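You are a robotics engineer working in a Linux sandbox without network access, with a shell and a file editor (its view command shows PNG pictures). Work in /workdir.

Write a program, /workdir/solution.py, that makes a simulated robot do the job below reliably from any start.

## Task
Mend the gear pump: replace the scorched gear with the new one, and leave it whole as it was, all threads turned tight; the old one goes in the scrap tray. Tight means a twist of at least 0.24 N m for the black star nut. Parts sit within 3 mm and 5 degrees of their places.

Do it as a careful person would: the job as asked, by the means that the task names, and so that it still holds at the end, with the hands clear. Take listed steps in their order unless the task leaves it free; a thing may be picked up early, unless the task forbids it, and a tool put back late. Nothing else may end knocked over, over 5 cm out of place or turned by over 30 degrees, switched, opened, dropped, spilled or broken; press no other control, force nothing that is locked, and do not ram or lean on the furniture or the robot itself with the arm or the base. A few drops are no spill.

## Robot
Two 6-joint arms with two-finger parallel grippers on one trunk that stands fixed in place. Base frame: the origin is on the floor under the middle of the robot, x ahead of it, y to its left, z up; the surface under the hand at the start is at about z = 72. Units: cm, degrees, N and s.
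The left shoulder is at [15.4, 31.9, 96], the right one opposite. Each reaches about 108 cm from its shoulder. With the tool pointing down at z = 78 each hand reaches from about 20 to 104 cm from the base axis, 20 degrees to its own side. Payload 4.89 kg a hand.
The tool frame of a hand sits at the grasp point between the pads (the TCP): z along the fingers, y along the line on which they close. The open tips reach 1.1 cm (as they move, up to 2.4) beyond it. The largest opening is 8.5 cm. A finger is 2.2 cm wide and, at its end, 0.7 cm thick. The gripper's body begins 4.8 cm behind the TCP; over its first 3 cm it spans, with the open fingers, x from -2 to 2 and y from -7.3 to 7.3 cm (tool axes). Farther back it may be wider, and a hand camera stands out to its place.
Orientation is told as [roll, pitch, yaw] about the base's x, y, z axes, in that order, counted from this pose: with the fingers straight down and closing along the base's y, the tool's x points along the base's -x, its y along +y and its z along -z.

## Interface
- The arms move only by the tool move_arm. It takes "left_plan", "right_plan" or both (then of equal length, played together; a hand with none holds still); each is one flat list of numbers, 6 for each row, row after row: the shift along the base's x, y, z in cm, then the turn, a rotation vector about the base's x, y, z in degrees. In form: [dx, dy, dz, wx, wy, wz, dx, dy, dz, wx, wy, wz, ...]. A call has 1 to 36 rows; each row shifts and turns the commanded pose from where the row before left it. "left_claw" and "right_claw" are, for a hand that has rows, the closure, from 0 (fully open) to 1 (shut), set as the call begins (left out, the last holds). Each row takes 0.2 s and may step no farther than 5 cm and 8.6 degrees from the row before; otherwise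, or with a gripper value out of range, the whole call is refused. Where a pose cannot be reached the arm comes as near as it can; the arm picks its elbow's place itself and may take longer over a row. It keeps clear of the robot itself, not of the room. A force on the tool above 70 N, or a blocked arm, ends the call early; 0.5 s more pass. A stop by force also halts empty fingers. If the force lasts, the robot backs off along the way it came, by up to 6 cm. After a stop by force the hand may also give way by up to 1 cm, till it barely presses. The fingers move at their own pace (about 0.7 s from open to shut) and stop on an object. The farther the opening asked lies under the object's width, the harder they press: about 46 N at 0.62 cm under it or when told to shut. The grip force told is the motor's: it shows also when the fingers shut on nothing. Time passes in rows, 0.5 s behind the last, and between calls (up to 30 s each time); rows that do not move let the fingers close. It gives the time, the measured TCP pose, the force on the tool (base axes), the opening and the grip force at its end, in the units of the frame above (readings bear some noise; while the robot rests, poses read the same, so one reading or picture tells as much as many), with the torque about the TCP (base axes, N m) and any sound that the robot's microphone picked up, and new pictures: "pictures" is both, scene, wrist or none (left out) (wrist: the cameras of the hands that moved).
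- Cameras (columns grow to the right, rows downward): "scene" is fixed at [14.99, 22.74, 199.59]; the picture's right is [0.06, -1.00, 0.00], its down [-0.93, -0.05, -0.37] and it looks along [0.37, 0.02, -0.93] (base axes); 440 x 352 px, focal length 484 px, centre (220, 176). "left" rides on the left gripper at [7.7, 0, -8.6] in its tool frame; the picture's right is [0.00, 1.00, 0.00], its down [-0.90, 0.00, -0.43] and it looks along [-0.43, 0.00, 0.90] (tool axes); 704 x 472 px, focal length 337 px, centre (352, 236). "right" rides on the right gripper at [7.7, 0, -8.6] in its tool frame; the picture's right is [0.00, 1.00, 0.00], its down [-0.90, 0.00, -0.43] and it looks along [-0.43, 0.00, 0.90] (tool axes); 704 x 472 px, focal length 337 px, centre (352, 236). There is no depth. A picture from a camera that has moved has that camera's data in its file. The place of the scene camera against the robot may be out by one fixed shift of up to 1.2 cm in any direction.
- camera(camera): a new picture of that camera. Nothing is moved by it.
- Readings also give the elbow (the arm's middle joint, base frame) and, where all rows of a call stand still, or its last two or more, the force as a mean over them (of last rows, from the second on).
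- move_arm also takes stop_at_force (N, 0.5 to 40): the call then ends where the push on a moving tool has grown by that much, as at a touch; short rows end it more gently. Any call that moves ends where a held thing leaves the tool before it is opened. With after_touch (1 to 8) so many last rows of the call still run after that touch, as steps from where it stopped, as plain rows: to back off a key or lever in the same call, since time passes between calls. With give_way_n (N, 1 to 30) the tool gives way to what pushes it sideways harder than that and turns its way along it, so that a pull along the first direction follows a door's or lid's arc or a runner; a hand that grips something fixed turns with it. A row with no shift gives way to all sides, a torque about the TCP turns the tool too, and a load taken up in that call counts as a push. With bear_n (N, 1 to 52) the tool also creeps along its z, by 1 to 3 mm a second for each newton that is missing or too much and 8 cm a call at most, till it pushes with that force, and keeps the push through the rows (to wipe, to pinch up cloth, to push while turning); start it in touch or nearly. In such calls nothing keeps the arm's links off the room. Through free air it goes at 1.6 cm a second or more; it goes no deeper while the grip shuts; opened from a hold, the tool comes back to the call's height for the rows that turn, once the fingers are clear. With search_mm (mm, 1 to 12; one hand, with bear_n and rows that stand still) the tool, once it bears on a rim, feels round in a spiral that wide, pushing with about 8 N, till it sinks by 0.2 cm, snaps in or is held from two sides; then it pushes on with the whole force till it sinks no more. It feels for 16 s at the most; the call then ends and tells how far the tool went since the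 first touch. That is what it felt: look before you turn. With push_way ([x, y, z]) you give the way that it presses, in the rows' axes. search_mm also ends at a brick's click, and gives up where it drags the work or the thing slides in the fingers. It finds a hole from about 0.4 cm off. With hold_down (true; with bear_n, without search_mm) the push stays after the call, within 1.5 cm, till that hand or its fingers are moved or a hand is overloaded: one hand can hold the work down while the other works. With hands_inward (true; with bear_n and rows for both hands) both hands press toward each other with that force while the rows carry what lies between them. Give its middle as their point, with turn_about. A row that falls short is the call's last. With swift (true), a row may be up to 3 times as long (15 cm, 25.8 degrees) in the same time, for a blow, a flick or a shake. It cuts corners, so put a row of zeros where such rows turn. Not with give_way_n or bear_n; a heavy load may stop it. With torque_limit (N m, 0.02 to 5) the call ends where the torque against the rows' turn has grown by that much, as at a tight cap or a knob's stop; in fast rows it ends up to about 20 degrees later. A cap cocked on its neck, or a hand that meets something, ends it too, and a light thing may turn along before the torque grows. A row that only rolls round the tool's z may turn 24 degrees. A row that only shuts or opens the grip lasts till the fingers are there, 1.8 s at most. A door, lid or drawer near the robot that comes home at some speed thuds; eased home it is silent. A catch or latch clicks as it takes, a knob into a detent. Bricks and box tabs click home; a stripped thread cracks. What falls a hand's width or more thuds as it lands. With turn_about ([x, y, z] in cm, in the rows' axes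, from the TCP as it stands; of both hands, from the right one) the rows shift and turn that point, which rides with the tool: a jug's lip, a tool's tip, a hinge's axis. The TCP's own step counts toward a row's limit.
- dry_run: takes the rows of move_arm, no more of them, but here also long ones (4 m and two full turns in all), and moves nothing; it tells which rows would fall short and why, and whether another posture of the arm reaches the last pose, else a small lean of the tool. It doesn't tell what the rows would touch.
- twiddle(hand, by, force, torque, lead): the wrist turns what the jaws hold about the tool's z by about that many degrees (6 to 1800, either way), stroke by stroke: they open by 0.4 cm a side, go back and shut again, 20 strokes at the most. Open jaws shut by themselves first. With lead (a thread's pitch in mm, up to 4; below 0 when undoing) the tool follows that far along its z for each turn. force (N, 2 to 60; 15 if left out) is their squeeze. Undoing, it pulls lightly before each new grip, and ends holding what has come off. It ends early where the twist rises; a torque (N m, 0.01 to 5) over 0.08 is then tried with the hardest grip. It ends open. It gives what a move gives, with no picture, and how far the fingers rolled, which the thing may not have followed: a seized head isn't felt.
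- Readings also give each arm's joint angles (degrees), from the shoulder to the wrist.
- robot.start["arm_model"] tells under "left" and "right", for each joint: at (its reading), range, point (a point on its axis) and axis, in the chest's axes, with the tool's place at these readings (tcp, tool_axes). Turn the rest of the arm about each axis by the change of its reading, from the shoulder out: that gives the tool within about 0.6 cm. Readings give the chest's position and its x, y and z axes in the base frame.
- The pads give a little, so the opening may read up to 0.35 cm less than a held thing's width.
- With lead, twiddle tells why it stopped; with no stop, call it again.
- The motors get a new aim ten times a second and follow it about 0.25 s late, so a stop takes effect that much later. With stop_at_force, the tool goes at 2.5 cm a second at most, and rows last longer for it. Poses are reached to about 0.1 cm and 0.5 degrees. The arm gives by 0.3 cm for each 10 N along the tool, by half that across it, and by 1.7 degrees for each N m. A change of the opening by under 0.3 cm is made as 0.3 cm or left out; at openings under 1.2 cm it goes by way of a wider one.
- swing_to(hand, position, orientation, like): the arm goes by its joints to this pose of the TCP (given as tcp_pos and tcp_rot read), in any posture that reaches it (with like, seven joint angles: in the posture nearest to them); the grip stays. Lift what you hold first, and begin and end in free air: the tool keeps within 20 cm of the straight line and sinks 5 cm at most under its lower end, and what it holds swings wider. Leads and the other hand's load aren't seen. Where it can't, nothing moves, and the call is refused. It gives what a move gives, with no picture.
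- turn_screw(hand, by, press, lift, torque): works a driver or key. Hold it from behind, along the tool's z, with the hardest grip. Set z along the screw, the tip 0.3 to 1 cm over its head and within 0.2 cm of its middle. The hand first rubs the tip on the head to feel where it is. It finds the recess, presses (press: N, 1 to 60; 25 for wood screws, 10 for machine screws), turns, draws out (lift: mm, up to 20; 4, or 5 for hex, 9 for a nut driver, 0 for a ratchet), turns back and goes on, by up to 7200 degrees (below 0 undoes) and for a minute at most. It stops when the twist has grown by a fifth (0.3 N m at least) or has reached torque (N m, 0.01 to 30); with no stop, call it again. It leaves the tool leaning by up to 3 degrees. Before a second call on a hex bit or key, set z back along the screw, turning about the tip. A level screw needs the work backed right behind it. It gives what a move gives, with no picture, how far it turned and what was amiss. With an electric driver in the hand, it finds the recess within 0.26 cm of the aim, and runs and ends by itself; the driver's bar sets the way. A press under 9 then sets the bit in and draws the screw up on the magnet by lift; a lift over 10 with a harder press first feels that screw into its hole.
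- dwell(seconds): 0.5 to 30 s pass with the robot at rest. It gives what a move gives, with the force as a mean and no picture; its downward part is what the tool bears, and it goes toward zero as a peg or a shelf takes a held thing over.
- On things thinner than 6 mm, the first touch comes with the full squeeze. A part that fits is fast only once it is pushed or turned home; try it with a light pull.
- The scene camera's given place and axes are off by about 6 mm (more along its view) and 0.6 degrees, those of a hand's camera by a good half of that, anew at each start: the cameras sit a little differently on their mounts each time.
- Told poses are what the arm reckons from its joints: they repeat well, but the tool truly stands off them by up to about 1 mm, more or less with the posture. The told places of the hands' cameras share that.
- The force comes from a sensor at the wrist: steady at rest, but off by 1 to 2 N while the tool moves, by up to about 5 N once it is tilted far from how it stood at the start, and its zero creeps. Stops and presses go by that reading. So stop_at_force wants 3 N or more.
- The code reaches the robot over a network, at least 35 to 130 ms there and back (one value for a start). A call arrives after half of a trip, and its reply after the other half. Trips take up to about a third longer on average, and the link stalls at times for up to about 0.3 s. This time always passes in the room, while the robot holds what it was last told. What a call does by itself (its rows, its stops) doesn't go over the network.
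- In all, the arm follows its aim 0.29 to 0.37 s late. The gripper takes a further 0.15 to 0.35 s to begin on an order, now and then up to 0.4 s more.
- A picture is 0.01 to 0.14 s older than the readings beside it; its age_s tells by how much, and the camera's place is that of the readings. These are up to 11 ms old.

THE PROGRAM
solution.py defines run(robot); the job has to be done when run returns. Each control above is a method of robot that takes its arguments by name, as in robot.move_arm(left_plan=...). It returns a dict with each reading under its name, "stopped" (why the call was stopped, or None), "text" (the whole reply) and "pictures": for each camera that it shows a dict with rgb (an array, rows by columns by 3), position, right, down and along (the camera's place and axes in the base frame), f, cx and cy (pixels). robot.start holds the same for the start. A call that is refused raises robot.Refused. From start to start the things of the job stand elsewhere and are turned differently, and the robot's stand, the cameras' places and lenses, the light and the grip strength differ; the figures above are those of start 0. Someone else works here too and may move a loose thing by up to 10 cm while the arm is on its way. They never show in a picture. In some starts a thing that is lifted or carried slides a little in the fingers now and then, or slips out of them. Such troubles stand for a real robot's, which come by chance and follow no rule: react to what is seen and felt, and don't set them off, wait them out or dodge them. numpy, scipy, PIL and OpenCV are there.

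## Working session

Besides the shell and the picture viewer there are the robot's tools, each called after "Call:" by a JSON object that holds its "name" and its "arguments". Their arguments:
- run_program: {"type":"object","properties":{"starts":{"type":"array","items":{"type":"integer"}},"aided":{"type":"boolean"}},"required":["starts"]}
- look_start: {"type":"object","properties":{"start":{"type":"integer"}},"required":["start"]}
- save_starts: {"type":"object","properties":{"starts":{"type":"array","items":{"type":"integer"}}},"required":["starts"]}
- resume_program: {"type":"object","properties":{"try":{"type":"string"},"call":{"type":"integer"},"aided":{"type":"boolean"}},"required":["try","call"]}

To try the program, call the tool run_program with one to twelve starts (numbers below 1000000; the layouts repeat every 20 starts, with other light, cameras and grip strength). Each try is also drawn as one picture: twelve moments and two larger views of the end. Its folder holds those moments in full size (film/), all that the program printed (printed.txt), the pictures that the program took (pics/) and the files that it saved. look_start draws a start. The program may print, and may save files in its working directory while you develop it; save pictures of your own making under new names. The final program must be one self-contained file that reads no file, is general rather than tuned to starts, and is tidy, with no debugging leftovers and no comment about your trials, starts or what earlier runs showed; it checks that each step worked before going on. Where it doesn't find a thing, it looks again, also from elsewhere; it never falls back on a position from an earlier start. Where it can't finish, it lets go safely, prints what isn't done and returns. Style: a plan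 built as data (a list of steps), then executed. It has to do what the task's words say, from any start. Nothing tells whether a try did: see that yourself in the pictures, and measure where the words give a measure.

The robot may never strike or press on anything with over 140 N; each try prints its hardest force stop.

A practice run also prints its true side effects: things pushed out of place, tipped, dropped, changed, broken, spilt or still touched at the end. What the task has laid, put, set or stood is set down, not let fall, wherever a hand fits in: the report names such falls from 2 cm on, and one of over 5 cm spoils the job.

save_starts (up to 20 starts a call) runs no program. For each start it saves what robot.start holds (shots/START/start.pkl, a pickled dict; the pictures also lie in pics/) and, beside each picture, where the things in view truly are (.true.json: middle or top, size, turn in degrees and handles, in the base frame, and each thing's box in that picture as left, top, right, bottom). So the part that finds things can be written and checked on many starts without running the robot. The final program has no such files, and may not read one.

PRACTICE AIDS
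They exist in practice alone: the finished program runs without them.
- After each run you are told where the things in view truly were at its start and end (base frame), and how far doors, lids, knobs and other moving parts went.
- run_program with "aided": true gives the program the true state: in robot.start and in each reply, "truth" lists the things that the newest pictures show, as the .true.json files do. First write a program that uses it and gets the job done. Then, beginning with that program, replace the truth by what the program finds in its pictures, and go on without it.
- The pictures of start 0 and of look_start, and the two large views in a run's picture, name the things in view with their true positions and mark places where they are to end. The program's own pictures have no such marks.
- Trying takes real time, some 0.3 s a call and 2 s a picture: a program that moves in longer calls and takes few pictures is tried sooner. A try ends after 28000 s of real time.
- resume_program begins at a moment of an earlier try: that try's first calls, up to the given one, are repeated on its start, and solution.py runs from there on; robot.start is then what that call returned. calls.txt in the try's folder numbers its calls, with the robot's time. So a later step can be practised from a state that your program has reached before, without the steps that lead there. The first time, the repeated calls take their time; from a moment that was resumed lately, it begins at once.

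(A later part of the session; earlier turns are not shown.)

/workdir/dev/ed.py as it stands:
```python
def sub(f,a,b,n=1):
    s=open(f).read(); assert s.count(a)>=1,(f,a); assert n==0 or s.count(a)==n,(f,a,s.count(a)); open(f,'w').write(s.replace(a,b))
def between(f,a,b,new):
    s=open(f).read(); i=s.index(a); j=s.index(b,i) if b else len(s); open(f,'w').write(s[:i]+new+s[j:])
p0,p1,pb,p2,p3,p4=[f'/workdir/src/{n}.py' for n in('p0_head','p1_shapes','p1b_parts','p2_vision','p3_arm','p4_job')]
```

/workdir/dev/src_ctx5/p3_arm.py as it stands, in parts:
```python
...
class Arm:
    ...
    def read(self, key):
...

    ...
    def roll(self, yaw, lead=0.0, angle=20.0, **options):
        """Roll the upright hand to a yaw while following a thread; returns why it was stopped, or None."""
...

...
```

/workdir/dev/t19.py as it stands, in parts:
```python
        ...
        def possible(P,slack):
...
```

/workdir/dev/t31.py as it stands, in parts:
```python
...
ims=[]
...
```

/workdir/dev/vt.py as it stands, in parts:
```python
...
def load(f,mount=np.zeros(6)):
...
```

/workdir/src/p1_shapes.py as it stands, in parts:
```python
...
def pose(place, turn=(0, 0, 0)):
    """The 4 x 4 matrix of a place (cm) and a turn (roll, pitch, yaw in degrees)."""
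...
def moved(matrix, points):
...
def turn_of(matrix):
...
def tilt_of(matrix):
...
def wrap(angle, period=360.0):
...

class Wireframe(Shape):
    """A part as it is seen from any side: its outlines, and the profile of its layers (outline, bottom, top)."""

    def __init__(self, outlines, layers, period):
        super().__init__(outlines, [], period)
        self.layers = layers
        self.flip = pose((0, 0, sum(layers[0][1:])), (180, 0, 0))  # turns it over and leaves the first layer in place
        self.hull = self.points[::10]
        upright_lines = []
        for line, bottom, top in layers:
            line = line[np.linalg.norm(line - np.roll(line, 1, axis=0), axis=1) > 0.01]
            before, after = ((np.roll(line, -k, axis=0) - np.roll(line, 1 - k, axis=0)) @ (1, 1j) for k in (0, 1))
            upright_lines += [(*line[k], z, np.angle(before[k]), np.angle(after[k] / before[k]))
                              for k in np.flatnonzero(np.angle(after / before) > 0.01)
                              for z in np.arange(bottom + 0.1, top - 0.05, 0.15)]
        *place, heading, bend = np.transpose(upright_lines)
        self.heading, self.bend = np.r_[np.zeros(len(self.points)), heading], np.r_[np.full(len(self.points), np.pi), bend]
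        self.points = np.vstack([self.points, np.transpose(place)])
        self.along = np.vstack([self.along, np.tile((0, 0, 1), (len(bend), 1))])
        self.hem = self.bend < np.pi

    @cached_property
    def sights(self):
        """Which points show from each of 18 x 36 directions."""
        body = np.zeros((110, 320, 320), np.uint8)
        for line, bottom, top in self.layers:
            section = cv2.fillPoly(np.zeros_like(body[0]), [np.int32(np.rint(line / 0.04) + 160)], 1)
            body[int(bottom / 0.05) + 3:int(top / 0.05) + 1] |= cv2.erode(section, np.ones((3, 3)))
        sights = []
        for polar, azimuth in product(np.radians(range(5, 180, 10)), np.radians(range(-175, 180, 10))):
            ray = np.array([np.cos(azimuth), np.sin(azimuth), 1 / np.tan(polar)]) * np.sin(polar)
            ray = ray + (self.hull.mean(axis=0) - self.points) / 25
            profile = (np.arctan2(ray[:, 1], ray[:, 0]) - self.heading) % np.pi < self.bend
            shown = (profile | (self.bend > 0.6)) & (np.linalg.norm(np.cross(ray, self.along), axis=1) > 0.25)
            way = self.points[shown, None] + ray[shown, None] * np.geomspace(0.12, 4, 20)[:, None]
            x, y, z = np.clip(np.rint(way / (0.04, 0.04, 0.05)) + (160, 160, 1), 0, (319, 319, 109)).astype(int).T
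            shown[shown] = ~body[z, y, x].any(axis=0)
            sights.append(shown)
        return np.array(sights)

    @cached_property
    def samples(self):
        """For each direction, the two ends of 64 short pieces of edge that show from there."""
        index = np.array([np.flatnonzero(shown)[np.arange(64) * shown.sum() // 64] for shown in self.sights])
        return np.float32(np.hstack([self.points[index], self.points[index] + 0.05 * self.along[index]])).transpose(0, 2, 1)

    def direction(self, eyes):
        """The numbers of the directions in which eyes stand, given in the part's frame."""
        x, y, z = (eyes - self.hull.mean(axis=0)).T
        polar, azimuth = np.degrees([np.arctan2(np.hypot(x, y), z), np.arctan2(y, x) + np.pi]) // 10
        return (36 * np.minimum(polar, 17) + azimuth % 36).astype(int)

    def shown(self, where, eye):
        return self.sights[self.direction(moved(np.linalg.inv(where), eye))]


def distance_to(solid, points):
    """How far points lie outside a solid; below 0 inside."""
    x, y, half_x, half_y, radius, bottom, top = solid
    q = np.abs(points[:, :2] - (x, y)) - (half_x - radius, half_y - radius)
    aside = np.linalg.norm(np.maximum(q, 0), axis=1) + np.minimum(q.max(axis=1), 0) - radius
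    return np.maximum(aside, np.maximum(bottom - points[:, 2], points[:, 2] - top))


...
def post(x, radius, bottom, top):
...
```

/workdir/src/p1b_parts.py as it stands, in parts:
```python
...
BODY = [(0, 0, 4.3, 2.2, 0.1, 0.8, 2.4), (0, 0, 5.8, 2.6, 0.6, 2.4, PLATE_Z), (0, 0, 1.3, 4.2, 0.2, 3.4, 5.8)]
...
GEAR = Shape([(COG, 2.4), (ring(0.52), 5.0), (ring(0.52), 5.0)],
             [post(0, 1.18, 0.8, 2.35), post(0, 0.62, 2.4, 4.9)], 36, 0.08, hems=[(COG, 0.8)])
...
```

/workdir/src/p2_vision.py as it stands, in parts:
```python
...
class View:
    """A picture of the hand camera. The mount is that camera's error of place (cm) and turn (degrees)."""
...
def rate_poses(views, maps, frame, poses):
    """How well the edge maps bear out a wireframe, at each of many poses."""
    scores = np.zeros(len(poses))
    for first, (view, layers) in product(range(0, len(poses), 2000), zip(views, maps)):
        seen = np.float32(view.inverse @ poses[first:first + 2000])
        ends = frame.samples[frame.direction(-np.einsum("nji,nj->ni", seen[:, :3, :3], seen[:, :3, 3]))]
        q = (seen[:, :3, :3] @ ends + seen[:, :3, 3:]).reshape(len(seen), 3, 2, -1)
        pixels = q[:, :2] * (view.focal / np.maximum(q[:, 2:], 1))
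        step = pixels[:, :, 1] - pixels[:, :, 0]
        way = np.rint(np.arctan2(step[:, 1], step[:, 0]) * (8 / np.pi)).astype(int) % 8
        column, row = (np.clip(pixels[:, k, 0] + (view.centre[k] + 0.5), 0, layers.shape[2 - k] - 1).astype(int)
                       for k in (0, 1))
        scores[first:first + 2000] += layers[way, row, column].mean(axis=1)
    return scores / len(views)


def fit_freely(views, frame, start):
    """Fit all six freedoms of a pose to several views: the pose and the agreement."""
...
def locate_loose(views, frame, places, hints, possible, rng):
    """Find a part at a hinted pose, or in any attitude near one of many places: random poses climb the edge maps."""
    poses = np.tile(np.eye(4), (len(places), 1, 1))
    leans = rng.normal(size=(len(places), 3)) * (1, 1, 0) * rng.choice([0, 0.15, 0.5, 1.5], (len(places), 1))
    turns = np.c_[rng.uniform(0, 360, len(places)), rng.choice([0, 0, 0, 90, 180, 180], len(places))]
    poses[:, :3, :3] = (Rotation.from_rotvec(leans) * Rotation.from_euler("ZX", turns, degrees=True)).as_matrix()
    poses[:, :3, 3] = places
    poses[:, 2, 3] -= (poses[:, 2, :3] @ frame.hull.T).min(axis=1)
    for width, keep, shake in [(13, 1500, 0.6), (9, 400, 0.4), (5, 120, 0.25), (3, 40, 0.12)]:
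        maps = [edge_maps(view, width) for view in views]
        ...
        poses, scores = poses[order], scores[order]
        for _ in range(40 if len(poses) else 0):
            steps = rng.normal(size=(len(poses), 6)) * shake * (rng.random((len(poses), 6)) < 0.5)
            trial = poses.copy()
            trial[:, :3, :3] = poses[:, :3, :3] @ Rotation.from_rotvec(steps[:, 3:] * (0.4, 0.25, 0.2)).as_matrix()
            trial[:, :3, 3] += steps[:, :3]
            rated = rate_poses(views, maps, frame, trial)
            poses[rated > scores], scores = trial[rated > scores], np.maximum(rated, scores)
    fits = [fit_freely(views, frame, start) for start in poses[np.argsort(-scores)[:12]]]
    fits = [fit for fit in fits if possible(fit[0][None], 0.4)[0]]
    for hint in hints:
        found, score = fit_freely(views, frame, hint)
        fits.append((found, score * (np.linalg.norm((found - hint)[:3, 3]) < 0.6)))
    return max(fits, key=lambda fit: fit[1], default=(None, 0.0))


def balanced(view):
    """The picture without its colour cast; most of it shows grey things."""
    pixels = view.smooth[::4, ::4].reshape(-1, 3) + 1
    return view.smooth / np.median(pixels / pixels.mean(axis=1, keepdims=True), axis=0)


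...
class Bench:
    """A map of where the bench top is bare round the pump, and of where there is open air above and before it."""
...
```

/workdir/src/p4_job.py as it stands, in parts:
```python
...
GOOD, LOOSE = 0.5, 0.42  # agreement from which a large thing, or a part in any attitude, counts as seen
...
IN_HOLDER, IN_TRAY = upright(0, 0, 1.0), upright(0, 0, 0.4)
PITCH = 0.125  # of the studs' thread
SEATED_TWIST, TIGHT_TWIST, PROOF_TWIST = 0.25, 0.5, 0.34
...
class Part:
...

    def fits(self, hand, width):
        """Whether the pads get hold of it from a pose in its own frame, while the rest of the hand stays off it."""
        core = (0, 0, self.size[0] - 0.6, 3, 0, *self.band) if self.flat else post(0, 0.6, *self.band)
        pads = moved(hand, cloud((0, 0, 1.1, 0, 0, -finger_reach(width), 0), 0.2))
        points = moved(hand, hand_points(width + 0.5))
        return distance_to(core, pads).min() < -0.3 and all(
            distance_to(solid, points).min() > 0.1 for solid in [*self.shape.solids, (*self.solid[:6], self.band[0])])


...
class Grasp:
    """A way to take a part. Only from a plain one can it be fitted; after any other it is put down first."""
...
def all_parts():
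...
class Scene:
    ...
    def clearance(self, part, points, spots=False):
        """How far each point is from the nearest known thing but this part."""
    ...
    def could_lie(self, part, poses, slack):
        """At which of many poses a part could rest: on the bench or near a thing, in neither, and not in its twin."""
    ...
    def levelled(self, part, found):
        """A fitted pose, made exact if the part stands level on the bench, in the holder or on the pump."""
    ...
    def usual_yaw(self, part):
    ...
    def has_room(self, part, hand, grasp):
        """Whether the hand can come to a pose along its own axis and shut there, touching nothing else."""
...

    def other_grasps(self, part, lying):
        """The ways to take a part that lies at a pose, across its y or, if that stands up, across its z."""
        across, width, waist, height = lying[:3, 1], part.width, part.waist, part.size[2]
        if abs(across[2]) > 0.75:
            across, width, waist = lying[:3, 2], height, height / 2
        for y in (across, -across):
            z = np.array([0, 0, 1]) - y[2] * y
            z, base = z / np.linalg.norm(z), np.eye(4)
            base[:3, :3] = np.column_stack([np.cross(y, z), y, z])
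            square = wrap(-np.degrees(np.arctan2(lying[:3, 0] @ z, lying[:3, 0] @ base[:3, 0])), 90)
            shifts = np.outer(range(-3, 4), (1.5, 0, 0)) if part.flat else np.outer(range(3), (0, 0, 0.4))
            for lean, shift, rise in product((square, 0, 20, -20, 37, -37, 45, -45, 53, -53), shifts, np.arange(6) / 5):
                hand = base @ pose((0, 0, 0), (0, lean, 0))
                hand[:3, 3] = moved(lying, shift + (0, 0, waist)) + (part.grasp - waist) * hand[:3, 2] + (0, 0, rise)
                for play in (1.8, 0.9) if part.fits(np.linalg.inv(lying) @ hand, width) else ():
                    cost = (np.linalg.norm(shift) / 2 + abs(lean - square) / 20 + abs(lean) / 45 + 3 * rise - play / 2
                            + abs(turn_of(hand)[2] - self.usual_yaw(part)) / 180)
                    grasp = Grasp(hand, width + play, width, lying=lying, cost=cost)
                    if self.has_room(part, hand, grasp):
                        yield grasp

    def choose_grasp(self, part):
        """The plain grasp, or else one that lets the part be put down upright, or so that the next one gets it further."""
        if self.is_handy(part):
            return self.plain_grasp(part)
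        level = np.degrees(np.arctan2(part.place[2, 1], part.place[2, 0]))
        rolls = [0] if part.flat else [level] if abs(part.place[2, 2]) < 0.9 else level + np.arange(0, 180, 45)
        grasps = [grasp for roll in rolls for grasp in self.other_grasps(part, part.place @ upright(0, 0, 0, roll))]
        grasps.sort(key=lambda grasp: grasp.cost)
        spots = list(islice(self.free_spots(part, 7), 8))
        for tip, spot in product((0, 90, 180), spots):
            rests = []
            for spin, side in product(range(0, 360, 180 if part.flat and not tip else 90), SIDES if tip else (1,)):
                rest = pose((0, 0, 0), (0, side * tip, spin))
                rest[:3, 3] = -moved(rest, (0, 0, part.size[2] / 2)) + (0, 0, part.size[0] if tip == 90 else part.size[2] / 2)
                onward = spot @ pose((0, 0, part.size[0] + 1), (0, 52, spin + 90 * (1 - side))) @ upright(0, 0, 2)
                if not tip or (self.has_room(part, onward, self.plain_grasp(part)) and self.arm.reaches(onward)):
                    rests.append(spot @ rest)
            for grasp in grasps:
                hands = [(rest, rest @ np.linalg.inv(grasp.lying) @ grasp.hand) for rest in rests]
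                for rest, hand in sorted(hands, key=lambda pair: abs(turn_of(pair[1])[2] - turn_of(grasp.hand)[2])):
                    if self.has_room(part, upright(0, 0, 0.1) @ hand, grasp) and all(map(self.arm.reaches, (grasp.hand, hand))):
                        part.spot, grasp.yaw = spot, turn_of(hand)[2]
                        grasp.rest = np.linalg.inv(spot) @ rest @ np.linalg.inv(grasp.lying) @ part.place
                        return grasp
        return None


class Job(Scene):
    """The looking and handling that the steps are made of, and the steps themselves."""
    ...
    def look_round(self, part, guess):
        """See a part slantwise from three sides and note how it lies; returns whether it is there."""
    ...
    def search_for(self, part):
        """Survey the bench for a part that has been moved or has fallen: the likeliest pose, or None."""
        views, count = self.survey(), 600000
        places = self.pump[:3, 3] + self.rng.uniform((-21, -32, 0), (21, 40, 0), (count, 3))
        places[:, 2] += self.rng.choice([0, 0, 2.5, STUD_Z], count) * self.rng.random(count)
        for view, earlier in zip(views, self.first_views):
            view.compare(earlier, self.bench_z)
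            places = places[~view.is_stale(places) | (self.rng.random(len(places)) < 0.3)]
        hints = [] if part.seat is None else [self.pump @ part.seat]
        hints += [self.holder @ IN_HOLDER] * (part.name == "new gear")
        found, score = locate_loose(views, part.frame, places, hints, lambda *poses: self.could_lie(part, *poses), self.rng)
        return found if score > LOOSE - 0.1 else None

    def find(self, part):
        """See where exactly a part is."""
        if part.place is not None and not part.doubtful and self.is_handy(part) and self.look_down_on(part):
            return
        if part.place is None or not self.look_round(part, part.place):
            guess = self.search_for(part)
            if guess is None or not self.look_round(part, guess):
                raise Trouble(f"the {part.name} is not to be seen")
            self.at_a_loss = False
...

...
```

View /workdir/view/o.png

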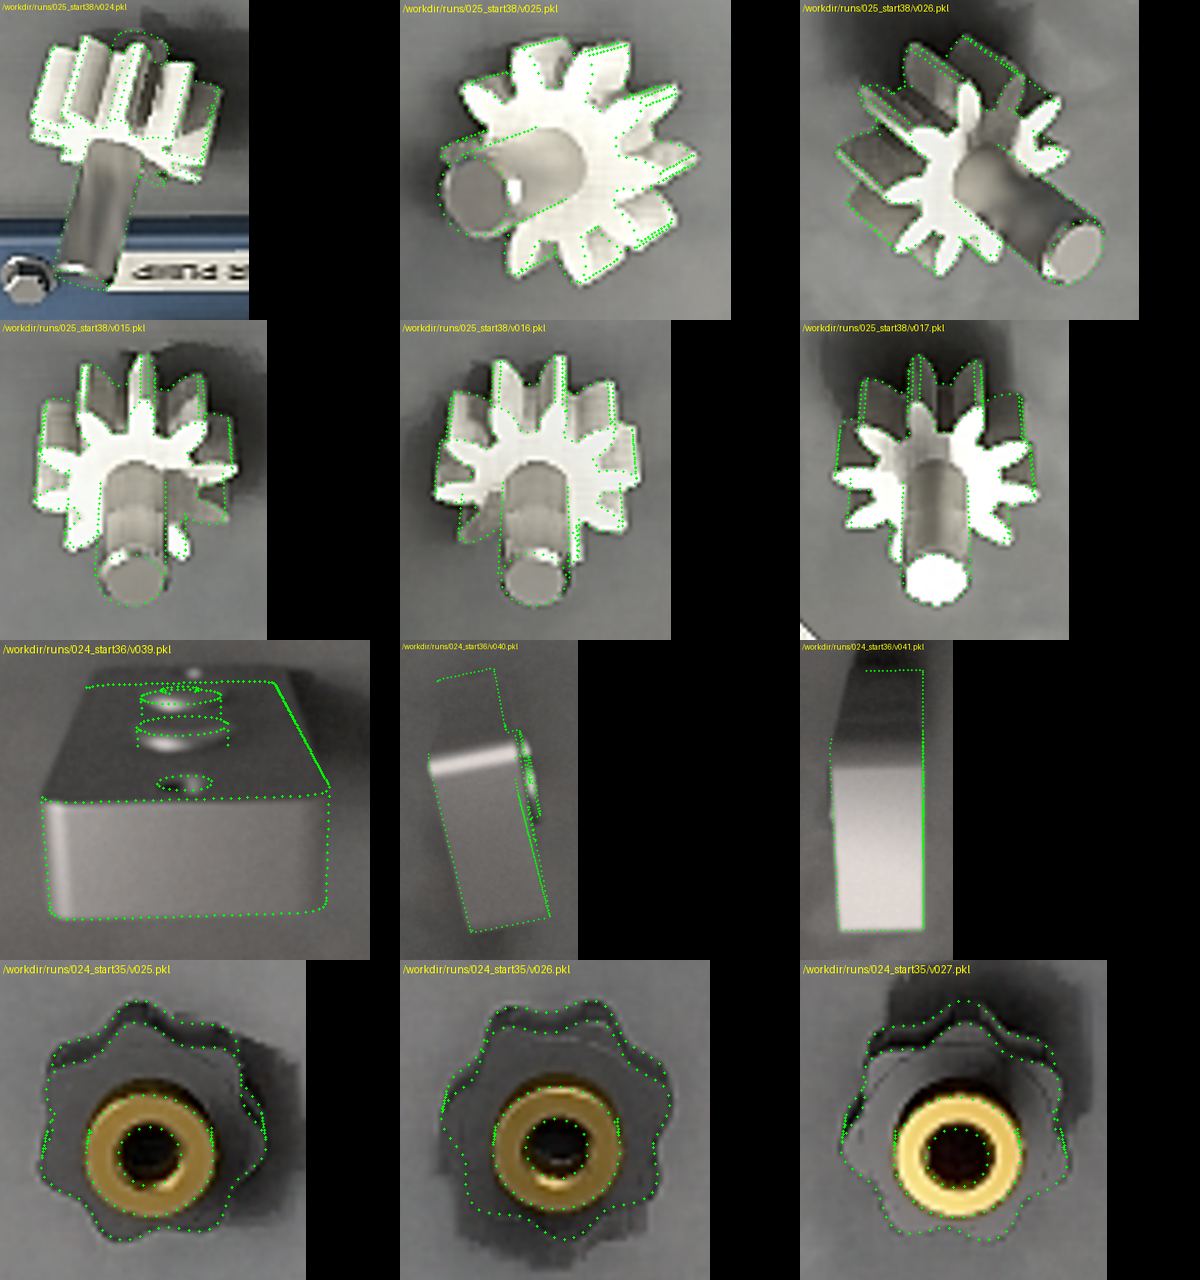

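```bash
cd /workdir && cat > /tmp/e.py <<'E'
exec(open('/workdir/dev/ed.py').read())
between(p1,'class Wireframe(Shape):','def distance_to',
'''class Wireframe(Shape):
    """A part as it is seen from any side: its outlines, and the profile of its layers (outline, bottom, top)."""

    def __init__(self, outlines, layers, period):
        super().__init__(outlines, [], period)
        self.flip = pose((0, 0, sum(layers[0][1:])), (180, 0, 0))  # turns it over and leaves the first layer in place
        self.hull, self.middle = self.points[::10], self.points.mean(axis=0)
        self.body, creases = np.zeros((110, 320, 320), np.uint8), []
        for line, bottom, top in layers:
            section = cv2.fillPoly(np.zeros_like(self.body[0]), [np.int32(np.rint(line / 0.04) + 160)], 1)
            self.body[round(bottom / 0.05) + 2:round(top / 0.05) + 1] |= cv2.erode(section, np.ones((3, 3)))
            line = line[np.linalg.norm(line - np.roll(line, 1, axis=0), axis=1) > 0.01]
            before = (line - np.roll(line, 1, axis=0)) @ (1, 1j)
            bends = np.angle(np.roll(before, -1) / before)
            creases += [(*line[k], z, np.angle(before[k]), bends[k])
                        for k in np.flatnonzero(bends > 0.01) for z in np.arange(bottom + 0.1, top - 0.05, 0.15)]
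        self.heading, self.bend = np.vstack([np.tile((0, np.pi), (len(self.points), 1)), np.array(creases)[:, 3:]]).T
        self.points = np.vstack([self.points, np.array(creases)[:, :3]])
        self.along = np.vstack([self.along, np.tile((0, 0, 1), (len(creases), 1))])
        self.hem = self.bend < np.pi

    def shown(self, where, eye):
        ray = moved(np.linalg.inv(where), eye) - self.points
        ray /= np.linalg.norm(ray, axis=1)[:, None]
        profile = (np.arctan2(ray[:, 1], ray[:, 0]) - self.heading) % np.pi < self.bend
        shown = (profile | (self.bend > 0.6)) & (np.linalg.norm(np.cross(ray, self.along), axis=1) > 0.25)
        way = self.points[shown, None] + ray[shown, None] * np.geomspace(0.12, 4, 20)[:, None]
        x, y, z = np.clip(np.rint(way / (0.04, 0.04, 0.05)) + (160, 160, 1), 0, (319, 319, 109)).astype(int).T
        shown[shown] = ~self.body[z, y, x].any(axis=0)
        return shown

    @cached_property
    def samples(self):
        """For each of 18 x 36 directions, the two ends of 64 short pieces of edge that show from there."""
        eyes = [moved(pose(self.middle, (0, polar, azimuth)), (0, 0, 28))
                for polar in range(5, 180, 10) for azimuth in range(-175, 180, 10)]
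        index = [np.flatnonzero(self.shown(np.eye(4), eye)) for eye in eyes]
        index = np.array([shown[np.arange(64) * len(shown) // 64] for shown in index])
        return np.float32(np.hstack([self.points[index], self.points[index] + 0.05 * self.along[index]])).swapaxes(1, 2)

    def pieces(self, eyes):
        """The samples for each of many eyes, given in the part's frame."""
        x, y, z = (eyes - self.middle).T
        polar, azimuth = np.degrees([np.arctan2(np.hypot(x, y), z), np.arctan2(y, x) + np.pi]) // 10
        return self.samples[(36 * np.minimum(polar, 17) + azimuth % 36).astype(int)]


''')
sub(p2,'''frame.samples[frame.direction(-np.einsum("nji,nj->ni", seen[:, :3, :3], seen[:, :3, 3]))]''','''frame.pieces(-np.einsum("nji,nj->ni", seen[:, :3, :3], seen[:, :3, 3]))''')
E
python /tmp/e.py && sed -i 's/t=time.time(); s=fr.sights; print.*/t=time.time(); s=fr.samples; print(len(fr.points),(~fr.hem).sum(),time.time()-t)/' dev/t31.py && python dev/t31.py; cat dev/t20.py | head -50
```

```text
2678 294 0.5186800956726074
888 208 0.24044346809387207
1668 652 0.5060720443725586
918 658 0.4341428279876709
025_start38 0.58 [39.673 16.145 72.203] [-10.363 -31.037 174.408] 32.55671992408346 [array([0.53, 1.17]), array([0.58, 1.26]), array([0.61, 1.2 ])] flip 0.5060014225663998
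025_start38 0.63 [35.212 15.451 71.908] [  -0.476    0.571 -114.274] 0.743584307735611 [array([0.61, 1.21]), array([0.64, 1.28]), array([0.64, 1.28])] flip 0.5824478448060508
024_start36 0.46 [36.731 51.659 77.705] [-150.012  -88.755  150.001] 91.07828005837064 [array([0.42, 0.53]), array([0.47, 0.41]), array([0.57, 0.21])] flip 0.49470620673489923
024_start35 0.73 [68.462  8.841 74.044] [179.782  -0.802 136.298] 179.16892490137823 [array([0.79, 0.96]), array([0.76, 0.92]), array([0.63, 0.97])] flip 0.6173870677345945
exec(open('/workdir/dev/vt.py').read())
V=[L(f'/workdir/runs/023_start30/v0{k}.pkl') for k in (26,27,28)]
T=[t for t in V[0].truth if 'cover' in t['name']][0]; print(T)
best=None
for roll in (90,-90):
    w=pose(T['centre'],(roll,0,T['yaw']))@upright(0,0,-1.3)
    f,s=fit_freely(V,LOOSE_COVER,w); print(roll,f[:3,3],turn_of(f),s,[np.round(v.agreement(LOOSE_COVER,f),2) for v in V])
    for width in (13,9,5,3):
        maps=[edge_maps(v,width) for v in V]
        print(width,rate_poses(V,maps,LOOSE_COVER,np.array([f,pose((56.39,24.23,77.95),(-93.3,11.9,88.))])))
    if best is None or s>best[1]: best=(f,s)
sheet([overlay(v,[(LOOSE_COVER,best[0])],4,pad=120) for v in V],'o.png',3,(500,350))
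```

```bash
cd /workdir && cat > dev/rl.py <<'E'
"""replay search_for snapshots: python dev/rl.py srcdir 'glob' [name filter] [seed]"""
import sys,pickle,glob,time,os
src=sys.argv[1]
for f in ('p0_head','p1_shapes','p1b_parts','p2_vision','p3_arm','p4_job'): exec(open(f'/workdir/{src}/{f}.py').read())
np.set_printoptions(suppress=True, precision=1, linewidth=200)
N={"first nut":"black star nut","second nut":"black star nut","cover":"gear pump cover","wear plate":"bronze wear plate"}
def L(f):
    p=pickle.load(open(f,'rb')); v=View(p,p['mount'],pose(p['tcp'],p['rot']),float(p['gap'])); v.truth=p['truth']; v.screens.append((BODY,p['pump'])); return v
def job_of(S,d):
    j=Job.__new__(Job); j.parts=all_parts(); j.arm=type('A',(),dict(yaw_range=S['yaw_range'],reaches=lambda s,h:True))()
    for k in('pump','tray','holder','bench_z','strangers'): setattr(j,k,S[k])
    j.bench=Bench.__new__(Bench); vars(j.bench).update(S['bench'])
    for k,(a,b,c) in S['parts'].items(): j.parts[k].place,j.parts[k].spot,j.parts[k].seat=a,b,c
    j.first_views=[L(f"{d}/v{k:03d}.pkl") for k in range(S['first']-2,S['first']+1)]
    return j
if __name__=='__main__':
  for f in sorted(glob.glob(f'/workdir/runs/{sys.argv[2]}/s*.pk')):
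    S=pickle.load(open(f,'rb')); d=os.path.dirname(f)
    if not S['tag'].startswith('search_for') or (len(sys.argv)>3 and sys.argv[3] not in S['tag']) or not os.path.exists(f"{d}/v{S['n']+3:03d}.pkl"): continue
    j=job_of(S,d); j.rng=np.random.default_rng(int(sys.argv[4]) if len(sys.argv)>4 else 0)
    V=[L(f"{d}/v{k:03d}.pkl") for k in range(S['n']+1,S['n']+4)]; j.survey=lambda:V
    part=j.parts[S['tag'].split(':')[1]]; R={}
    _l=globals().setdefault('_l0',locate_loose)
    def locate_loose(*a): R['r']=_l(*a); return R['r']
    t=time.time(); j.search_for(part); found,score=R['r']
    T=[t for v in V for t in v.truth if t['name']==N.get(part.name,part.name) and 'centre' in t]
    if not T or found is None: print(f[14:],part.name,'no truth' if not T else 'none',round(score,2)); continue
    c=moved(found,(0,0,part.size[2]/2)); T=min(T,key=lambda t:np.linalg.norm(t['centre']-c)); e=np.linalg.norm(T['centre']-c)
    print(f[14:],part.name,'OK ' if e<1 else 'NEAR' if e<2.5 else 'BAD',f"s{score:.2f} err{e:.1f} tilt {tilt_of(found):.0f}/{T['tilt']}",np.array(T['centre'])-j.pump[:3,3],f"{time.time()-t:.0f}s",flush=True)
E
(python dev/rl.py src '02[345]_*' > /tmp/new.txt 2>&1 &) ; python dev/rl.py dev/src_ctx5 '02[34]_*' > /tmp/old.txt 2>&1; sleep 60; cat /tmp/old.txt; echo; cat /tmp/new.txt
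```

```text
Traceback (most recent call last):
  File "/workdir/dev/rl.py", line 25, in <module>
    t=time.time(); j.search_for(part); found,score=R['r']
                   ~~~~~~~~~~~~^^^^^^
  File "<string>", line 457, in search_for
  File "/workdir/dev/rl.py", line 24, in locate_loose
    def locate_loose(*a): R['r']=_l(*a); return R['r']
                                 ~~^^^^
  File "<string>", line 259, in locate_loose
  File "<string>", line 457, in <lambda>
  File "<string>", line 139, in could_lie
AttributeError: 'Bench' object has no attribute 'front'

Traceback (most recent call last):
  File "/workdir/dev/rl.py", line 25, in <module>
    t=time.time(); j.search_for(part); found,score=R['r']
                   ~~~~~~~~~~~~^^^^^^
  File "<string>", line 457, in search_for
  File "/workdir/dev/rl.py", line 24, in locate_loose
    def locate_loose(*a): R['r']=_l(*a); return R['r']
                                 ~~^^^^
  File "<string>", line 256, in locate_loose
  File "<string>", line 457, in <lambda>
  File "<string>", line 139, in could_lie
AttributeError: 'Bench' object has no attribute 'front'
```

```bash
cd /workdir && python - <<'E'
s=open('dev/rl.py').read()
s=s.replace("    j.bench=Bench.__new__(Bench); vars(j.bench).update(S['bench'])\n","")
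s=s.replace("    return j\n","    j.bench=Bench(j.pump[:3,3],j.first_views)\n    return j\n")
open('dev/rl.py','w').write(s)
E
export OMP_NUM_THREADS=1 OPENBLAS_NUM_THREADS=1; python dev/rl.py src '02[345]_*' > /tmp/new.txt 2>&1 & python dev/rl.py dev/src_ctx5 '02[34]_*' > /tmp/old.txt 2>&1; wait; cut -c1-100 /tmp/old.txt; echo; cat /tmp/new.txt
```

```text
Still running in the background as job /tmp/bash_jobs.1000/b118fe164c98 (pid 5242).
```

```bash
cut -c1-100 /tmp/old.txt; echo; cat /tmp/new.txt
```

```text
024_start33/s01.pk cover OK  s0.78 err0.2 tilt 0/0 [-6.  21.7  1.4] 16s
024_start33/s02.pk cover no truth 0.34
024_start33/s04.pk cover no truth 0.75
024_start33/s08.pk cover no truth 0.83
024_start34/s01.pk cover OK  s0.69 err0.5 tilt 115/65 [-0.5  8.6  5.9] 18s
024_start34/s03.pk cover OK  s0.79 err0.2 tilt 18/19 [-1.6  4.3  9.6] 18s
024_start34/s05.pk cover OK  s0.82 err0.2 tilt 1/0 [-2.5 12.9  1.4] 17s
024_start34/s08.pk cover OK  s0.82 err0.1 tilt 4/4 [-10.1   3.6   1.8] 17s
024_start34/s10.pk wear plate OK  s0.86 err0.2 tilt 175/4 [ -0.5 -12.3   1. ] 18s
024_start34/s12.pk wear plate OK  s0.84 err0.1 tilt 166/15 [-8.  -5.1  1.2] 18s
024_start34/s14.pk wear plate OK  s0.86 err0.2 tilt 16/16 [-6.2 -4.8  1.3] 18s
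024_start34/s16.pk wear plate OK  s0.87 err0.3 tilt 17/18 [-3.5 -9.7  1.4] 18s
024_start34/s18.pk wear plate OK  s0.85 err0.2 tilt 13/14 [-7.1 -3.5  1.2] 17s
024_start35/s01.pk second nut OK  s0.76 err0.1 tilt 178/180 [ 9.  -6.1  1. ] 14s
024_start36/s01.pk cover OK  s0.51 err0.1 tilt 90/90 [-2.  13.3  2.7] 17s
024_start36/s03.pk cover OK  s0.38 err0.5 tilt 90/90 [-4.2 21.7  5.9] 16s
024_start36/s04.pk cover BAD s0.43 err30.6 tilt 105/90 [-4.2 21.7  5.9] 17s
024_start36/s05.pk cover OK  s0.44 err0.5 tilt 90/90 [-4.2 21.7  5.9] 18s
024_start36/s06.pk cover OK  s0.41 err0.4 tilt 90/90 [-4.2 21.7  5.9] 18s
024_start36/s07.pk cover BAD s0.40 err32.0 tilt 73/90 [-4.2 21.7  5.9] 18s

024_start33/s01.pk cover OK  s0.78 err0.2 tilt 1/0 [-6.  21.7  1.4] 18s
024_start33/s02.pk cover no truth 0.41
024_start33/s04.pk cover no truth 0.73
024_start33/s08.pk cover no truth 0.8
024_start34/s01.pk cover OK  s0.70 err0.1 tilt 65/65 [-0.5  8.6  5.9] 19s
024_start34/s03.pk cover OK  s0.77 err0.2 tilt 18/19 [-1.6  4.3  9.6] 19s
024_start34/s05.pk cover OK  s0.82 err0.1 tilt 0/0 [-2.5 12.9  1.4] 19s
024_start34/s08.pk cover OK  s0.81 err0.1 tilt 4/4 [-10.1   3.6   1.8] 18s
024_start34/s10.pk wear plate OK  s0.86 err0.2 tilt 175/4 [ -0.5 -12.3   1. ] 18s
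024_start34/s12.pk wear plate OK  s0.84 err0.1 tilt 166/15 [-8.  -5.1  1.2] 18s
024_start34/s14.pk wear plate OK  s0.85 err0.2 tilt 16/16 [-6.2 -4.8  1.3] 18s
024_start34/s16.pk wear plate OK  s0.86 err0.3 tilt 17/18 [-3.5 -9.7  1.4] 18s
024_start34/s18.pk wear plate OK  s0.85 err0.2 tilt 13/14 [-7.1 -3.5  1.2] 18s
024_start35/s01.pk second nut OK  s0.74 err0.1 tilt 179/180 [ 9.  -6.1  1. ] 14s
024_start36/s01.pk cover OK  s0.53 err0.1 tilt 90/90 [-2.  13.3  2.7] 17s
024_start36/s03.pk cover OK  s0.41 err0.1 tilt 90/90 [-4.2 21.7  5.9] 18s
024_start36/s04.pk cover BAD s0.49 err31.1 tilt 71/90 [-4.2 21.7  5.9] 19s
024_start36/s05.pk cover BAD s0.49 err27.8 tilt 71/90 [-4.2 21.7  5.9] 20s
024_start36/s06.pk cover BAD s0.48 err27.4 tilt 72/90 [-4.2 21.7  5.9] 20s
024_start36/s07.pk cover BAD s0.50 err19.5 tilt 113/90 [-4.2 21.7  5.9] 20s
025_start37/s01.pk new gear OK  s0.45 err0.1 tilt 117/117 [-15.4   1.6   1.6] 17s
025_start37/s02.pk new gear OK  s0.45 err0.1 tilt 118/117 [-15.4   1.6   1.6] 18s
025_start37/s03.pk new gear OK  s0.46 err0.0 tilt 118/117 [-15.4   1.6   1.6] 19s
025_start37/s04.pk new gear OK  s0.45 err0.0 tilt 118/117 [-15.4   1.6   1.6] 19s
025_start37/s05.pk new gear OK  s0.46 err0.1 tilt 119/117 [-15.4   1.6   1.6] 19s
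025_start37/s06.pk new gear OK  s0.47 err0.0 tilt 118/117 [-15.4   1.6   1.6] 18s
```

```bash
tail -n +27 /tmp/new.txt
```

```text
025_start38/s01.pk new gear OK  s0.53 err0.1 tilt 0/0 [-14.3  -4.5   2.6] 16s
025_start38/s02.pk new gear OK  s0.58 err0.1 tilt 32/32 [-8.6 -4.4  2.5] 16s
025_start38/s04.pk new gear OK  s0.57 err0.0 tilt 32/32 [-12.6  -2.    2.5] 17s
025_start38/s05.pk new gear OK  s0.54 err0.0 tilt 31/32 [-12.6  -2.    2.5] 17s
025_start38/s06.pk new gear OK  s0.57 err0.1 tilt 31/32 [-12.6  -2.    2.5] 17s
025_start38/s07.pk new gear OK  s0.55 err0.1 tilt 31/32 [-12.6  -2.    2.5] 17s
025_start38/s08.pk new gear OK  s0.57 err0.1 tilt 31/32 [-12.6  -2.    2.5] 17s
025_start38/s09.pk new gear OK  s0.56 err0.1 tilt 33/32 [-12.6  -2.    2.5] 17s
025_start39/s01.pk new gear OK  s0.55 err0.1 tilt 31/32 [-9.6 -5.6  2.5] 15s
025_start39/s03.pk new gear OK  s0.49 err0.1 tilt 90/90 [-10.6  -4.    2. ] 16s
025_start39/s04.pk new gear OK  s0.48 err0.1 tilt 89/90 [-10.6  -4.    2. ] 17s
025_start39/s05.pk new gear OK  s0.49 err0.1 tilt 91/90 [-10.6  -4.    2. ] 18s
025_start39/s06.pk new gear OK  s0.48 err0.1 tilt 90/90 [-10.6  -4.    2. ] 18s
025_start39/s07.pk new gear OK  s0.47 err0.1 tilt 90/90 [-10.6  -4.    2. ] 18s
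```

```bash
cd /workdir && cat > /tmp/e.py <<'E'
exec(open('/workdir/dev/ed.py').read())
between(p2,'    fits = [fit_freely(views, frame, start) for start in poses[np.argsort','def balanced',
'''    fits = [fit_freely(views, frame, hint) for hint in hints]
    fits = [fit for fit, hint in zip(fits, hints) if np.linalg.norm((fit[0] - hint)[:3, 3]) < 0.6]
    poses = poses[np.argsort(-scores)]
    for count in (10, 4, 4):
        middles = poses[:, :3] @ (*frame.middle, 1)
        near = np.linalg.norm(middles - middles[:1], axis=1) < 4
        tried = [fit_freely(views, frame, start) for start in poses[near][:count]]
        fits += sorted((fit for fit in tried if possible(fit[0][None], 0.4)[0]), key=lambda fit: -fit[1])[:1]
        poses = poses[~near]
    return sorted(fits, key=lambda fit: -fit[1])


''')
sub(p2,'"""Find a part at a hinted pose, or in any attitude near one of many places: random poses climb the edge maps."""',
 '"""The likeliest poses of a part, hinted or in any attitude near one of many places: random poses climb the edge maps."""')
sub(p4,'''the likeliest pose, or None."""''','''the likeliest poses."""''')
sub(p4,'''        found, score = locate_loose(views, part.frame, places, hints, lambda *poses: self.could_lie(part, *poses), self.rng)
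        return found if score > LOOSE - 0.1 else None
''','''        fits = locate_loose(views, part.frame, places, hints, lambda *poses: self.could_lie(part, *poses), self.rng)
        return [found for found, score in fits if score > LOOSE - 0.1]
''')
sub(p4,'''            guess = self.search_for(part)
            if guess is None or not self.look_round(part, guess):
''','''            if not any(self.look_round(part, guess) for guess in self.search_for(part)):
''')
sub(p4,'''        for tip, spot in product((0, 90, 180), spots):''','''        for tip, spot in product((0, GEAR_LEAN) if part.shape is GEAR else (0, 90, 180), spots):''')
sub(p4,'''                rest[:3, 3] = -moved(rest, (0, 0, part.size[2] / 2)) + (0, 0, part.size[0] if tip == 90 else part.size[2] / 2)
''','''                rest[:3, 3] = -moved(rest, part.frame.middle)[0], -moved(rest, part.frame.middle)[1], -moved(rest, part.frame.points)[:, 2].min()
''')
sub(p4,'''                rest[:3, 3] = -moved(rest, part.frame.middle)[0], -moved(rest, part.frame.middle)[1], -moved(rest, part.frame.points)[:, 2].min()
''','''                rest[:3, 3] -= *moved(rest, part.frame.middle)[:2], moved(rest, part.frame.points)[:, 2].min()
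''')
sub(p4,'if not tip or (self.has_room','if tip < 90 or (self.has_room')
sub(p4,'PITCH = 0.125','GEAR_LEAN = 32  # at which a gear rests on its stub and its teeth\nPITCH = 0.125')
E
python /tmp/e.py && sed -i "s/found,score=R\['r'\]/found,score=(R['r'][0] if R['r'] else (None,0)) if isinstance(R['r'],list) else R['r']/" dev/rl.py && python - <<'E'
s=open('/workdir/dev/rl.py').read()
s=s.replace('''f"{time.time()-t:.0f}s",flush''','''[(round(float(np.linalg.norm(moved(a,(0,0,part.size[2]/2))-T['centre'])),1),round(b,2)) for a,b in R['r'][1:]],f"{time.time()-t:.0f}s",flush''')
open('/workdir/dev/rl.py','w').write(s)
E
cat > dev/t32.py <<'E'
import sys; sys.argv=['x','src']; __name__='t'
exec(open('/workdir/dev/rl.py').read())
d='/workdir/runs/025_start39'; S=pickle.load(open(d+'/s02.pk','rb'))
rng=np.random.default_rng(1)
for name,tilts in (('new gear',(32,90,117,180)),('first nut',(90,180,40)),('cover',(180,))):
  for tilt in tilts:
    for k in range(4):
        j=job_of(S,d); part=j.parts[name]; j.parts['new gear'].place=j.holder@IN_HOLDER
        while 1:
            P=pose((0,0,0),(0,tilt,rng.uniform(0,360))); P[:3,3]=j.pump[:3,3]+(rng.uniform(-8,10),rng.uniform(-18,18),-moved(P,part.frame.points)[:,2].min())
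            if j.clearance(part,moved(P,part.frame.points)).min()>1: break
        part.place=P; out=[]; t=time.time()
        for st in range(4):
            g=j.choose_grasp(part)
            if g is None: out.append('NONE'); break
            if g.plain: out.append('plain'); break
            n=part.spot@g.rest; out.append(f"hand{tilt_of(g.hand):.0f}->{tilt_of(n@np.linalg.inv(part.place)@g.hand):.0f} rest{tilt_of(n):.0f}"); part.place=j.levelled(part,n)
        print(name,tilt,P[:3,3]-j.pump[:3,3],turn_of(P)[2].round(),out,f"{time.time()-t:.0f}s",flush=True)
E
export OMP_NUM_THREADS=1; python dev/rl.py src '024_start36' > /tmp/new.txt 2>&1 & timeout 500 python dev/t32.py; wait; cat /tmp/new.txt
```

```text
new gear 32 [ 0.7 17.3  0.3] 101.0 ['hand0->32 rest0', 'plain'] 6s
new gear 32 [-5.1 16.9  0.3] 100.0 ['hand0->32 rest0', 'plain'] 6s
new gear 32 [-3.3 12.2  0.3] -147.0 ['NONE'] 6s
new gear 32 [-6.5 12.8  0.3] 69.0 ['hand20->12 rest0', 'plain'] 6s
new gear 90 [ 7.8 -1.   1.9] -45.0 ['hand20->38 rest32', 'hand32->0 rest0', 'plain'] 9s
new gear 90 [-7.9  5.2  1.9] 108.0 ['hand37->53 rest0', 'plain'] 3s
new gear 90 [7.9 5.8 1.9] -63.0 ['hand37->53 rest0', 'plain'] 3s
new gear 90 [ 5.9 10.5  1.9] -5.0 ['hand20->38 rest32', 'hand32->0 rest0', 'plain'] 8s
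new gear 117 [ 2.7 15.   2.8] 93.0 ['NONE'] 1s
new gear 117 [ -4.2 -13.2   2.8] -4.0 ['NONE'] 1s
new gear 117 [-1.  17.1  2.8] 123.0 ['NONE'] 1s
new gear 117 [-0.9 15.9  2.8] -69.0 ['NONE'] 1s
new gear 180 [9.8 9.3 5. ] -108.0 ['NONE'] 1s
new gear 180 [ 9.5 -7.7  5. ] -2.0 ['NONE'] 1s
new gear 180 [-7.7 -7.1  5. ] 146.0 ['NONE'] 1s
new gear 180 [-3.3 12.6  5. ] 180.0 ['NONE'] 1s
first nut 90 [9.3 1.4 1.7] 27.0 ['hand0->0 rest90', 'hand45->45 rest0', 'plain'] 11s
first nut 90 [-5.1 16.3  1.7] -153.0 ['hand0->0 rest90', 'hand45->45 rest0', 'plain'] 11s
first nut 90 [ -4.9 -11.1   1.7] 18.0 ['hand20->20 rest90', 'hand45->45 rest0', 'plain'] 8s
first nut 90 [ 0.1 16.5  1.7] -170.0 ['hand0->0 rest90', 'hand45->45 rest0', 'plain'] 8s
first nut 180 [  8.9 -17.2   2.1] 124.0 ['hand0->0 rest180', 'hand0->0 rest180', 'hand0->0 rest180', 'hand0->0 rest180'] 22s
first nut 180 [ -7.6 -15.1   2.1] -41.0 ['hand0->0 rest180', 'hand0->0 rest180', 'hand0->0 rest180', 'hand0->0 rest180'] 22s
first nut 180 [ -6.9 -14.7   2.1] 117.0 ['hand0->0 rest180', 'hand0->0 rest180', 'hand0->0 rest180', 'hand0->0 rest180'] 21s
first nut 180 [-6.8 16.7  2.1] -171.0 ['hand0->0 rest180', 'hand0->0 rest180', 'hand0->0 rest180', 'hand0->0 rest180'] 21s
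first nut 40 [ 9.  -5.4  0.6] -128.0 ['NONE'] 5s
first nut 40 [ -6.8 -12.    0.6] -88.0 ['hand20->30 rest90', 'hand45->45 rest0', 'plain'] 9s
first nut 40 [ 0.2 12.1  0.6] -12.0 ['NONE'] 3s
first nut 40 [ -7.1 -10.4   0.6] 24.0 ['hand0->40 rest0', 'plain'] 5s
cover 180 [  9.7 -17.9   2.6] -130.0 ['hand37->53 rest90', 'hand0->0 rest90', 'hand0->0 rest90', 'hand0->0 rest90'] 39s
cover 180 [-5.8 16.8  2.6] -26.0 ['hand37->53 rest90', 'hand0->0 rest90', 'hand0->0 rest90', 'hand0->0 rest90'] 35s
cover 180 [-4.2 17.7  2.6] -147.0 ['hand37->53 rest90', 'hand0->0 rest90', 'hand0->0 rest90', 'hand0->0 rest90'] 41s
cover 180 [-1.5 13.8  2.6] 12.0 ['hand37->53 rest90', 'hand0->0 rest90', 'hand0->0 rest90', 'hand0->0 rest90'] 34s
024_start36/s01.pk cover OK  s0.53 err0.1 tilt 90/90 [-2.  13.3  2.7] [] 18s
024_start36/s03.pk cover OK  s0.41 err0.1 tilt 90/90 [-4.2 21.7  5.9] [(22.3, 0.32)] 19s
024_start36/s04.pk cover BAD s0.49 err31.1 tilt 71/90 [-4.2 21.7  5.9] [(27.9, 0.46), (22.4, 0.32)] 21s
024_start36/s05.pk cover BAD s0.49 err27.8 tilt 71/90 [-4.2 21.7  5.9] [(26.4, 0.45), (11.5, 0.35), (22.3, 0.32)] 22s
024_start36/s06.pk cover OK  s0.43 err0.5 tilt 90/90 [-4.2 21.7  5.9] [(9.9, 0.42), (22.1, 0.39), (22.2, 0.35)] 18s
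024_start36/s07.pk cover BAD s0.50 err19.5 tilt 113/90 [-4.2 21.7  5.9] [(29.3, 0.49), (33.0, 0.48), (22.4, 0.33)] 21s
```

```bash
cd /workdir && cat > /tmp/e.py <<'E'
exec(open('/workdir/dev/ed.py').read())
between(p4,'    def other_grasps(','    def choose_grasp',
'''    def other_grasps(self, part, lying):
        """The ways to take a part that lies at a pose, across its y or, if that stands up, across its z."""
        (length, across, third), holds = lying[:3, :3].T, [(part.width, part.band)] + [BY_THE_TEETH] * (part.shape is GEAR)
        if abs(across[2]) > 0.75:
            across, third, holds = third, across, [(part.size[2], (0, part.size[2]))]
        for y, (width, band) in product((across, -across), holds):
            z = np.array([0, 0, 1]) - y[2] * y
            z, base = z / np.linalg.norm(z), np.eye(4)
            base[:3, :3] = np.column_stack([np.cross(y, z), y, z])
            square = wrap(-np.degrees(np.arctan2(length @ z, length @ base[:3, 0])), 90)
            shifts = np.arange(-3, 4) * 1.5 if part.flat else (0, 0.4, 0.8)
            for lean, shift, back in product((square, 0, 20, -20, 37, -37, 45, -45, 53, -53), shifts, np.arange(6) / 5):
                hand = base @ pose((0, 0, 0), (0, lean, 0))
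                up = hand[:3, 2]
                hand[:3, 3] = (moved(lying, (0, 0, sum(band) / 2)) + (part.grasp - part.waist) * up
                               + shift * np.copysign(1, up @ length) * length + back * np.copysign(1, up @ third) * third)
                for play in (1.8, 0.9) if part.fits(np.linalg.inv(lying) @ hand, width, band) else ():
                    cost = (3 * abs(shift) / part.size[0] + abs(lean - square) / 20 + abs(lean) / 45 + 3 * back - play / 2
                            + abs(turn_of(hand)[2] - self.usual_yaw(part)) / 180)
                    grasp = Grasp(hand, width + play, width, lying=lying, cost=cost)
                    if self.has_room(part, hand, grasp):
                        yield grasp
                        break

''')
sub(p4,'''    def fits(self, hand, width):''','''    def fits(self, hand, width, band):''')
sub(p4,'''3, 0, *self.band) if self.flat else post(0, 0.6, *self.band)''','''3, 0, *band) if self.flat else post(0, 0.6, *band)''')
sub(p4,'GEAR_LEAN = 32 ','BY_THE_TEETH = (3.6, (0.8, 2.4))  # a gear\'s width there, and between which heights\nGEAR_LEAN = 32 ')
E
python /tmp/e.py; sed -i "s/(('new gear',(32,90,117,180)),('first nut',(90,180,40)),('cover',(180,)))/eval(os.environ['Q'])/" dev/t32.py
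export OMP_NUM_THREADS=1; Q="(('new gear',(32,90,117)),('first nut',(90,180)))" timeout 550 python dev/t32.py > /tmp/a.txt & Q="(('cover',(180,90)),('wear plate',(90,)))" timeout 550 python dev/t32.py; wait; cat /tmp/a.txt
```

```text
cover 180 [ 0.7 17.3  2.6] -79.0 ['hand0->0 rest180', 'hand37->53 rest90', 'hand45->45 rest0', 'plain'] 24s
cover 180 [-5.1 16.9  2.6] -80.0 ['hand37->53 rest90', 'hand53->37 rest0', 'plain'] 16s
cover 180 [-1.  17.1  2.6] 123.0 ['hand37->53 rest90', 'hand53->37 rest0', 'plain'] 15s
cover 180 [-0.9 15.9  2.6] -69.0 ['hand0->0 rest180', 'hand37->53 rest90', 'hand45->45 rest0', 'plain'] 22s
cover 90 [9.8 9.3 5.8] 90.0 ['hand0->0 rest90', 'hand45->45 rest0', 'plain'] 12s
cover 90 [ 9.5 -7.7  5.8] 177.0 ['hand0->0 rest90', 'hand45->45 rest0', 'plain'] 9s
cover 90 [-3.3 12.6  5.8] -1.0 ['hand53->37 rest0', 'plain'] 4s
cover 90 [9.3 1.4 5.8] 27.0 ['hand0->0 rest90', 'hand45->45 rest0', 'plain'] 13s
wear plate 90 [-5.1 16.3  6. ] -153.0 ['hand0->0 rest90', 'hand53->37 rest0', 'plain'] 16s
wear plate 90 [ 0.1 16.5  6. ] -170.0 ['hand0->0 rest90', 'hand53->37 rest0', 'plain'] 11s
wear plate 90 [  8.9 -17.2   6. ] -72.0 ['hand37->53 rest0', 'plain'] 8s
wear plate 90 [-6.2  8.7  6. ] 97.0 ['hand0->0 rest90', 'hand53->37 rest0', 'plain'] 16s
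new gear 32 [ 0.7 17.3  0.3] 101.0 ['hand0->32 rest0', 'plain'] 10s
new gear 32 [-5.1 16.9  0.3] 100.0 ['hand0->32 rest0', 'plain'] 9s
new gear 32 [-3.3 12.2  0.3] -147.0 ['hand53->53 rest32', 'hand32->0 rest0', 'plain'] 16s
new gear 32 [-6.5 12.8  0.3] 69.0 ['hand20->12 rest0', 'plain'] 9s
new gear 90 [ 7.8 -1.   1.9] -45.0 ['hand20->38 rest32', 'hand32->0 rest0', 'plain'] 13s
new gear 90 [-7.9  5.2  1.9] 108.0 ['hand37->53 rest0', 'plain'] 6s
new gear 90 [7.9 5.8 1.9] -63.0 ['hand37->53 rest0', 'plain'] 7s
new gear 90 [ 5.9 10.5  1.9] -5.0 ['hand20->38 rest32', 'hand32->0 rest0', 'plain'] 9s
new gear 117 [ 2.7 15.   2.8] 93.0 ['NONE'] 5s
new gear 117 [ -4.2 -13.2   2.8] -4.0 ['NONE'] 3s
new gear 117 [-1.  17.1  2.8] 123.0 ['NONE'] 5s
new gear 117 [-0.9 15.9  2.8] -69.0 ['NONE'] 6s
first nut 90 [9.8 9.3 1.7] 90.0 ['hand0->0 rest90', 'hand45->45 rest0', 'plain'] 8s
first nut 90 [ 9.5 -7.7  1.7] 177.0 ['hand20->20 rest90', 'hand45->45 rest0', 'plain'] 7s
first nut 90 [-3.3 12.6  1.7] -1.0 ['NONE'] 3s
first nut 90 [9.3 1.4 1.7] 27.0 ['hand0->0 rest90', 'hand45->45 rest0', 'plain'] 8s
first nut 180 [-5.1 16.3  2.1] 25.0 ['hand0->0 rest180', 'hand0->0 rest180', 'hand0->0 rest180', 'hand0->0 rest180'] 21s
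first nut 180 [ -4.9 -11.1   2.1] -163.0 ['hand0->0 rest180', 'hand0->0 rest180', 'hand0->0 rest180', 'hand0->0 rest180'] 21s
first nut 180 [ 0.1 16.5  2.1] 13.0 ['hand0->0 rest180', 'hand0->0 rest180', 'hand0->0 rest180', 'hand0->0 rest180'] 21s
first nut 180 [  8.9 -17.2   2.1] 124.0 ['hand0->0 rest180', 'hand0->0 rest180', 'hand0->0 rest180', 'hand0->0 rest180'] 22s
```

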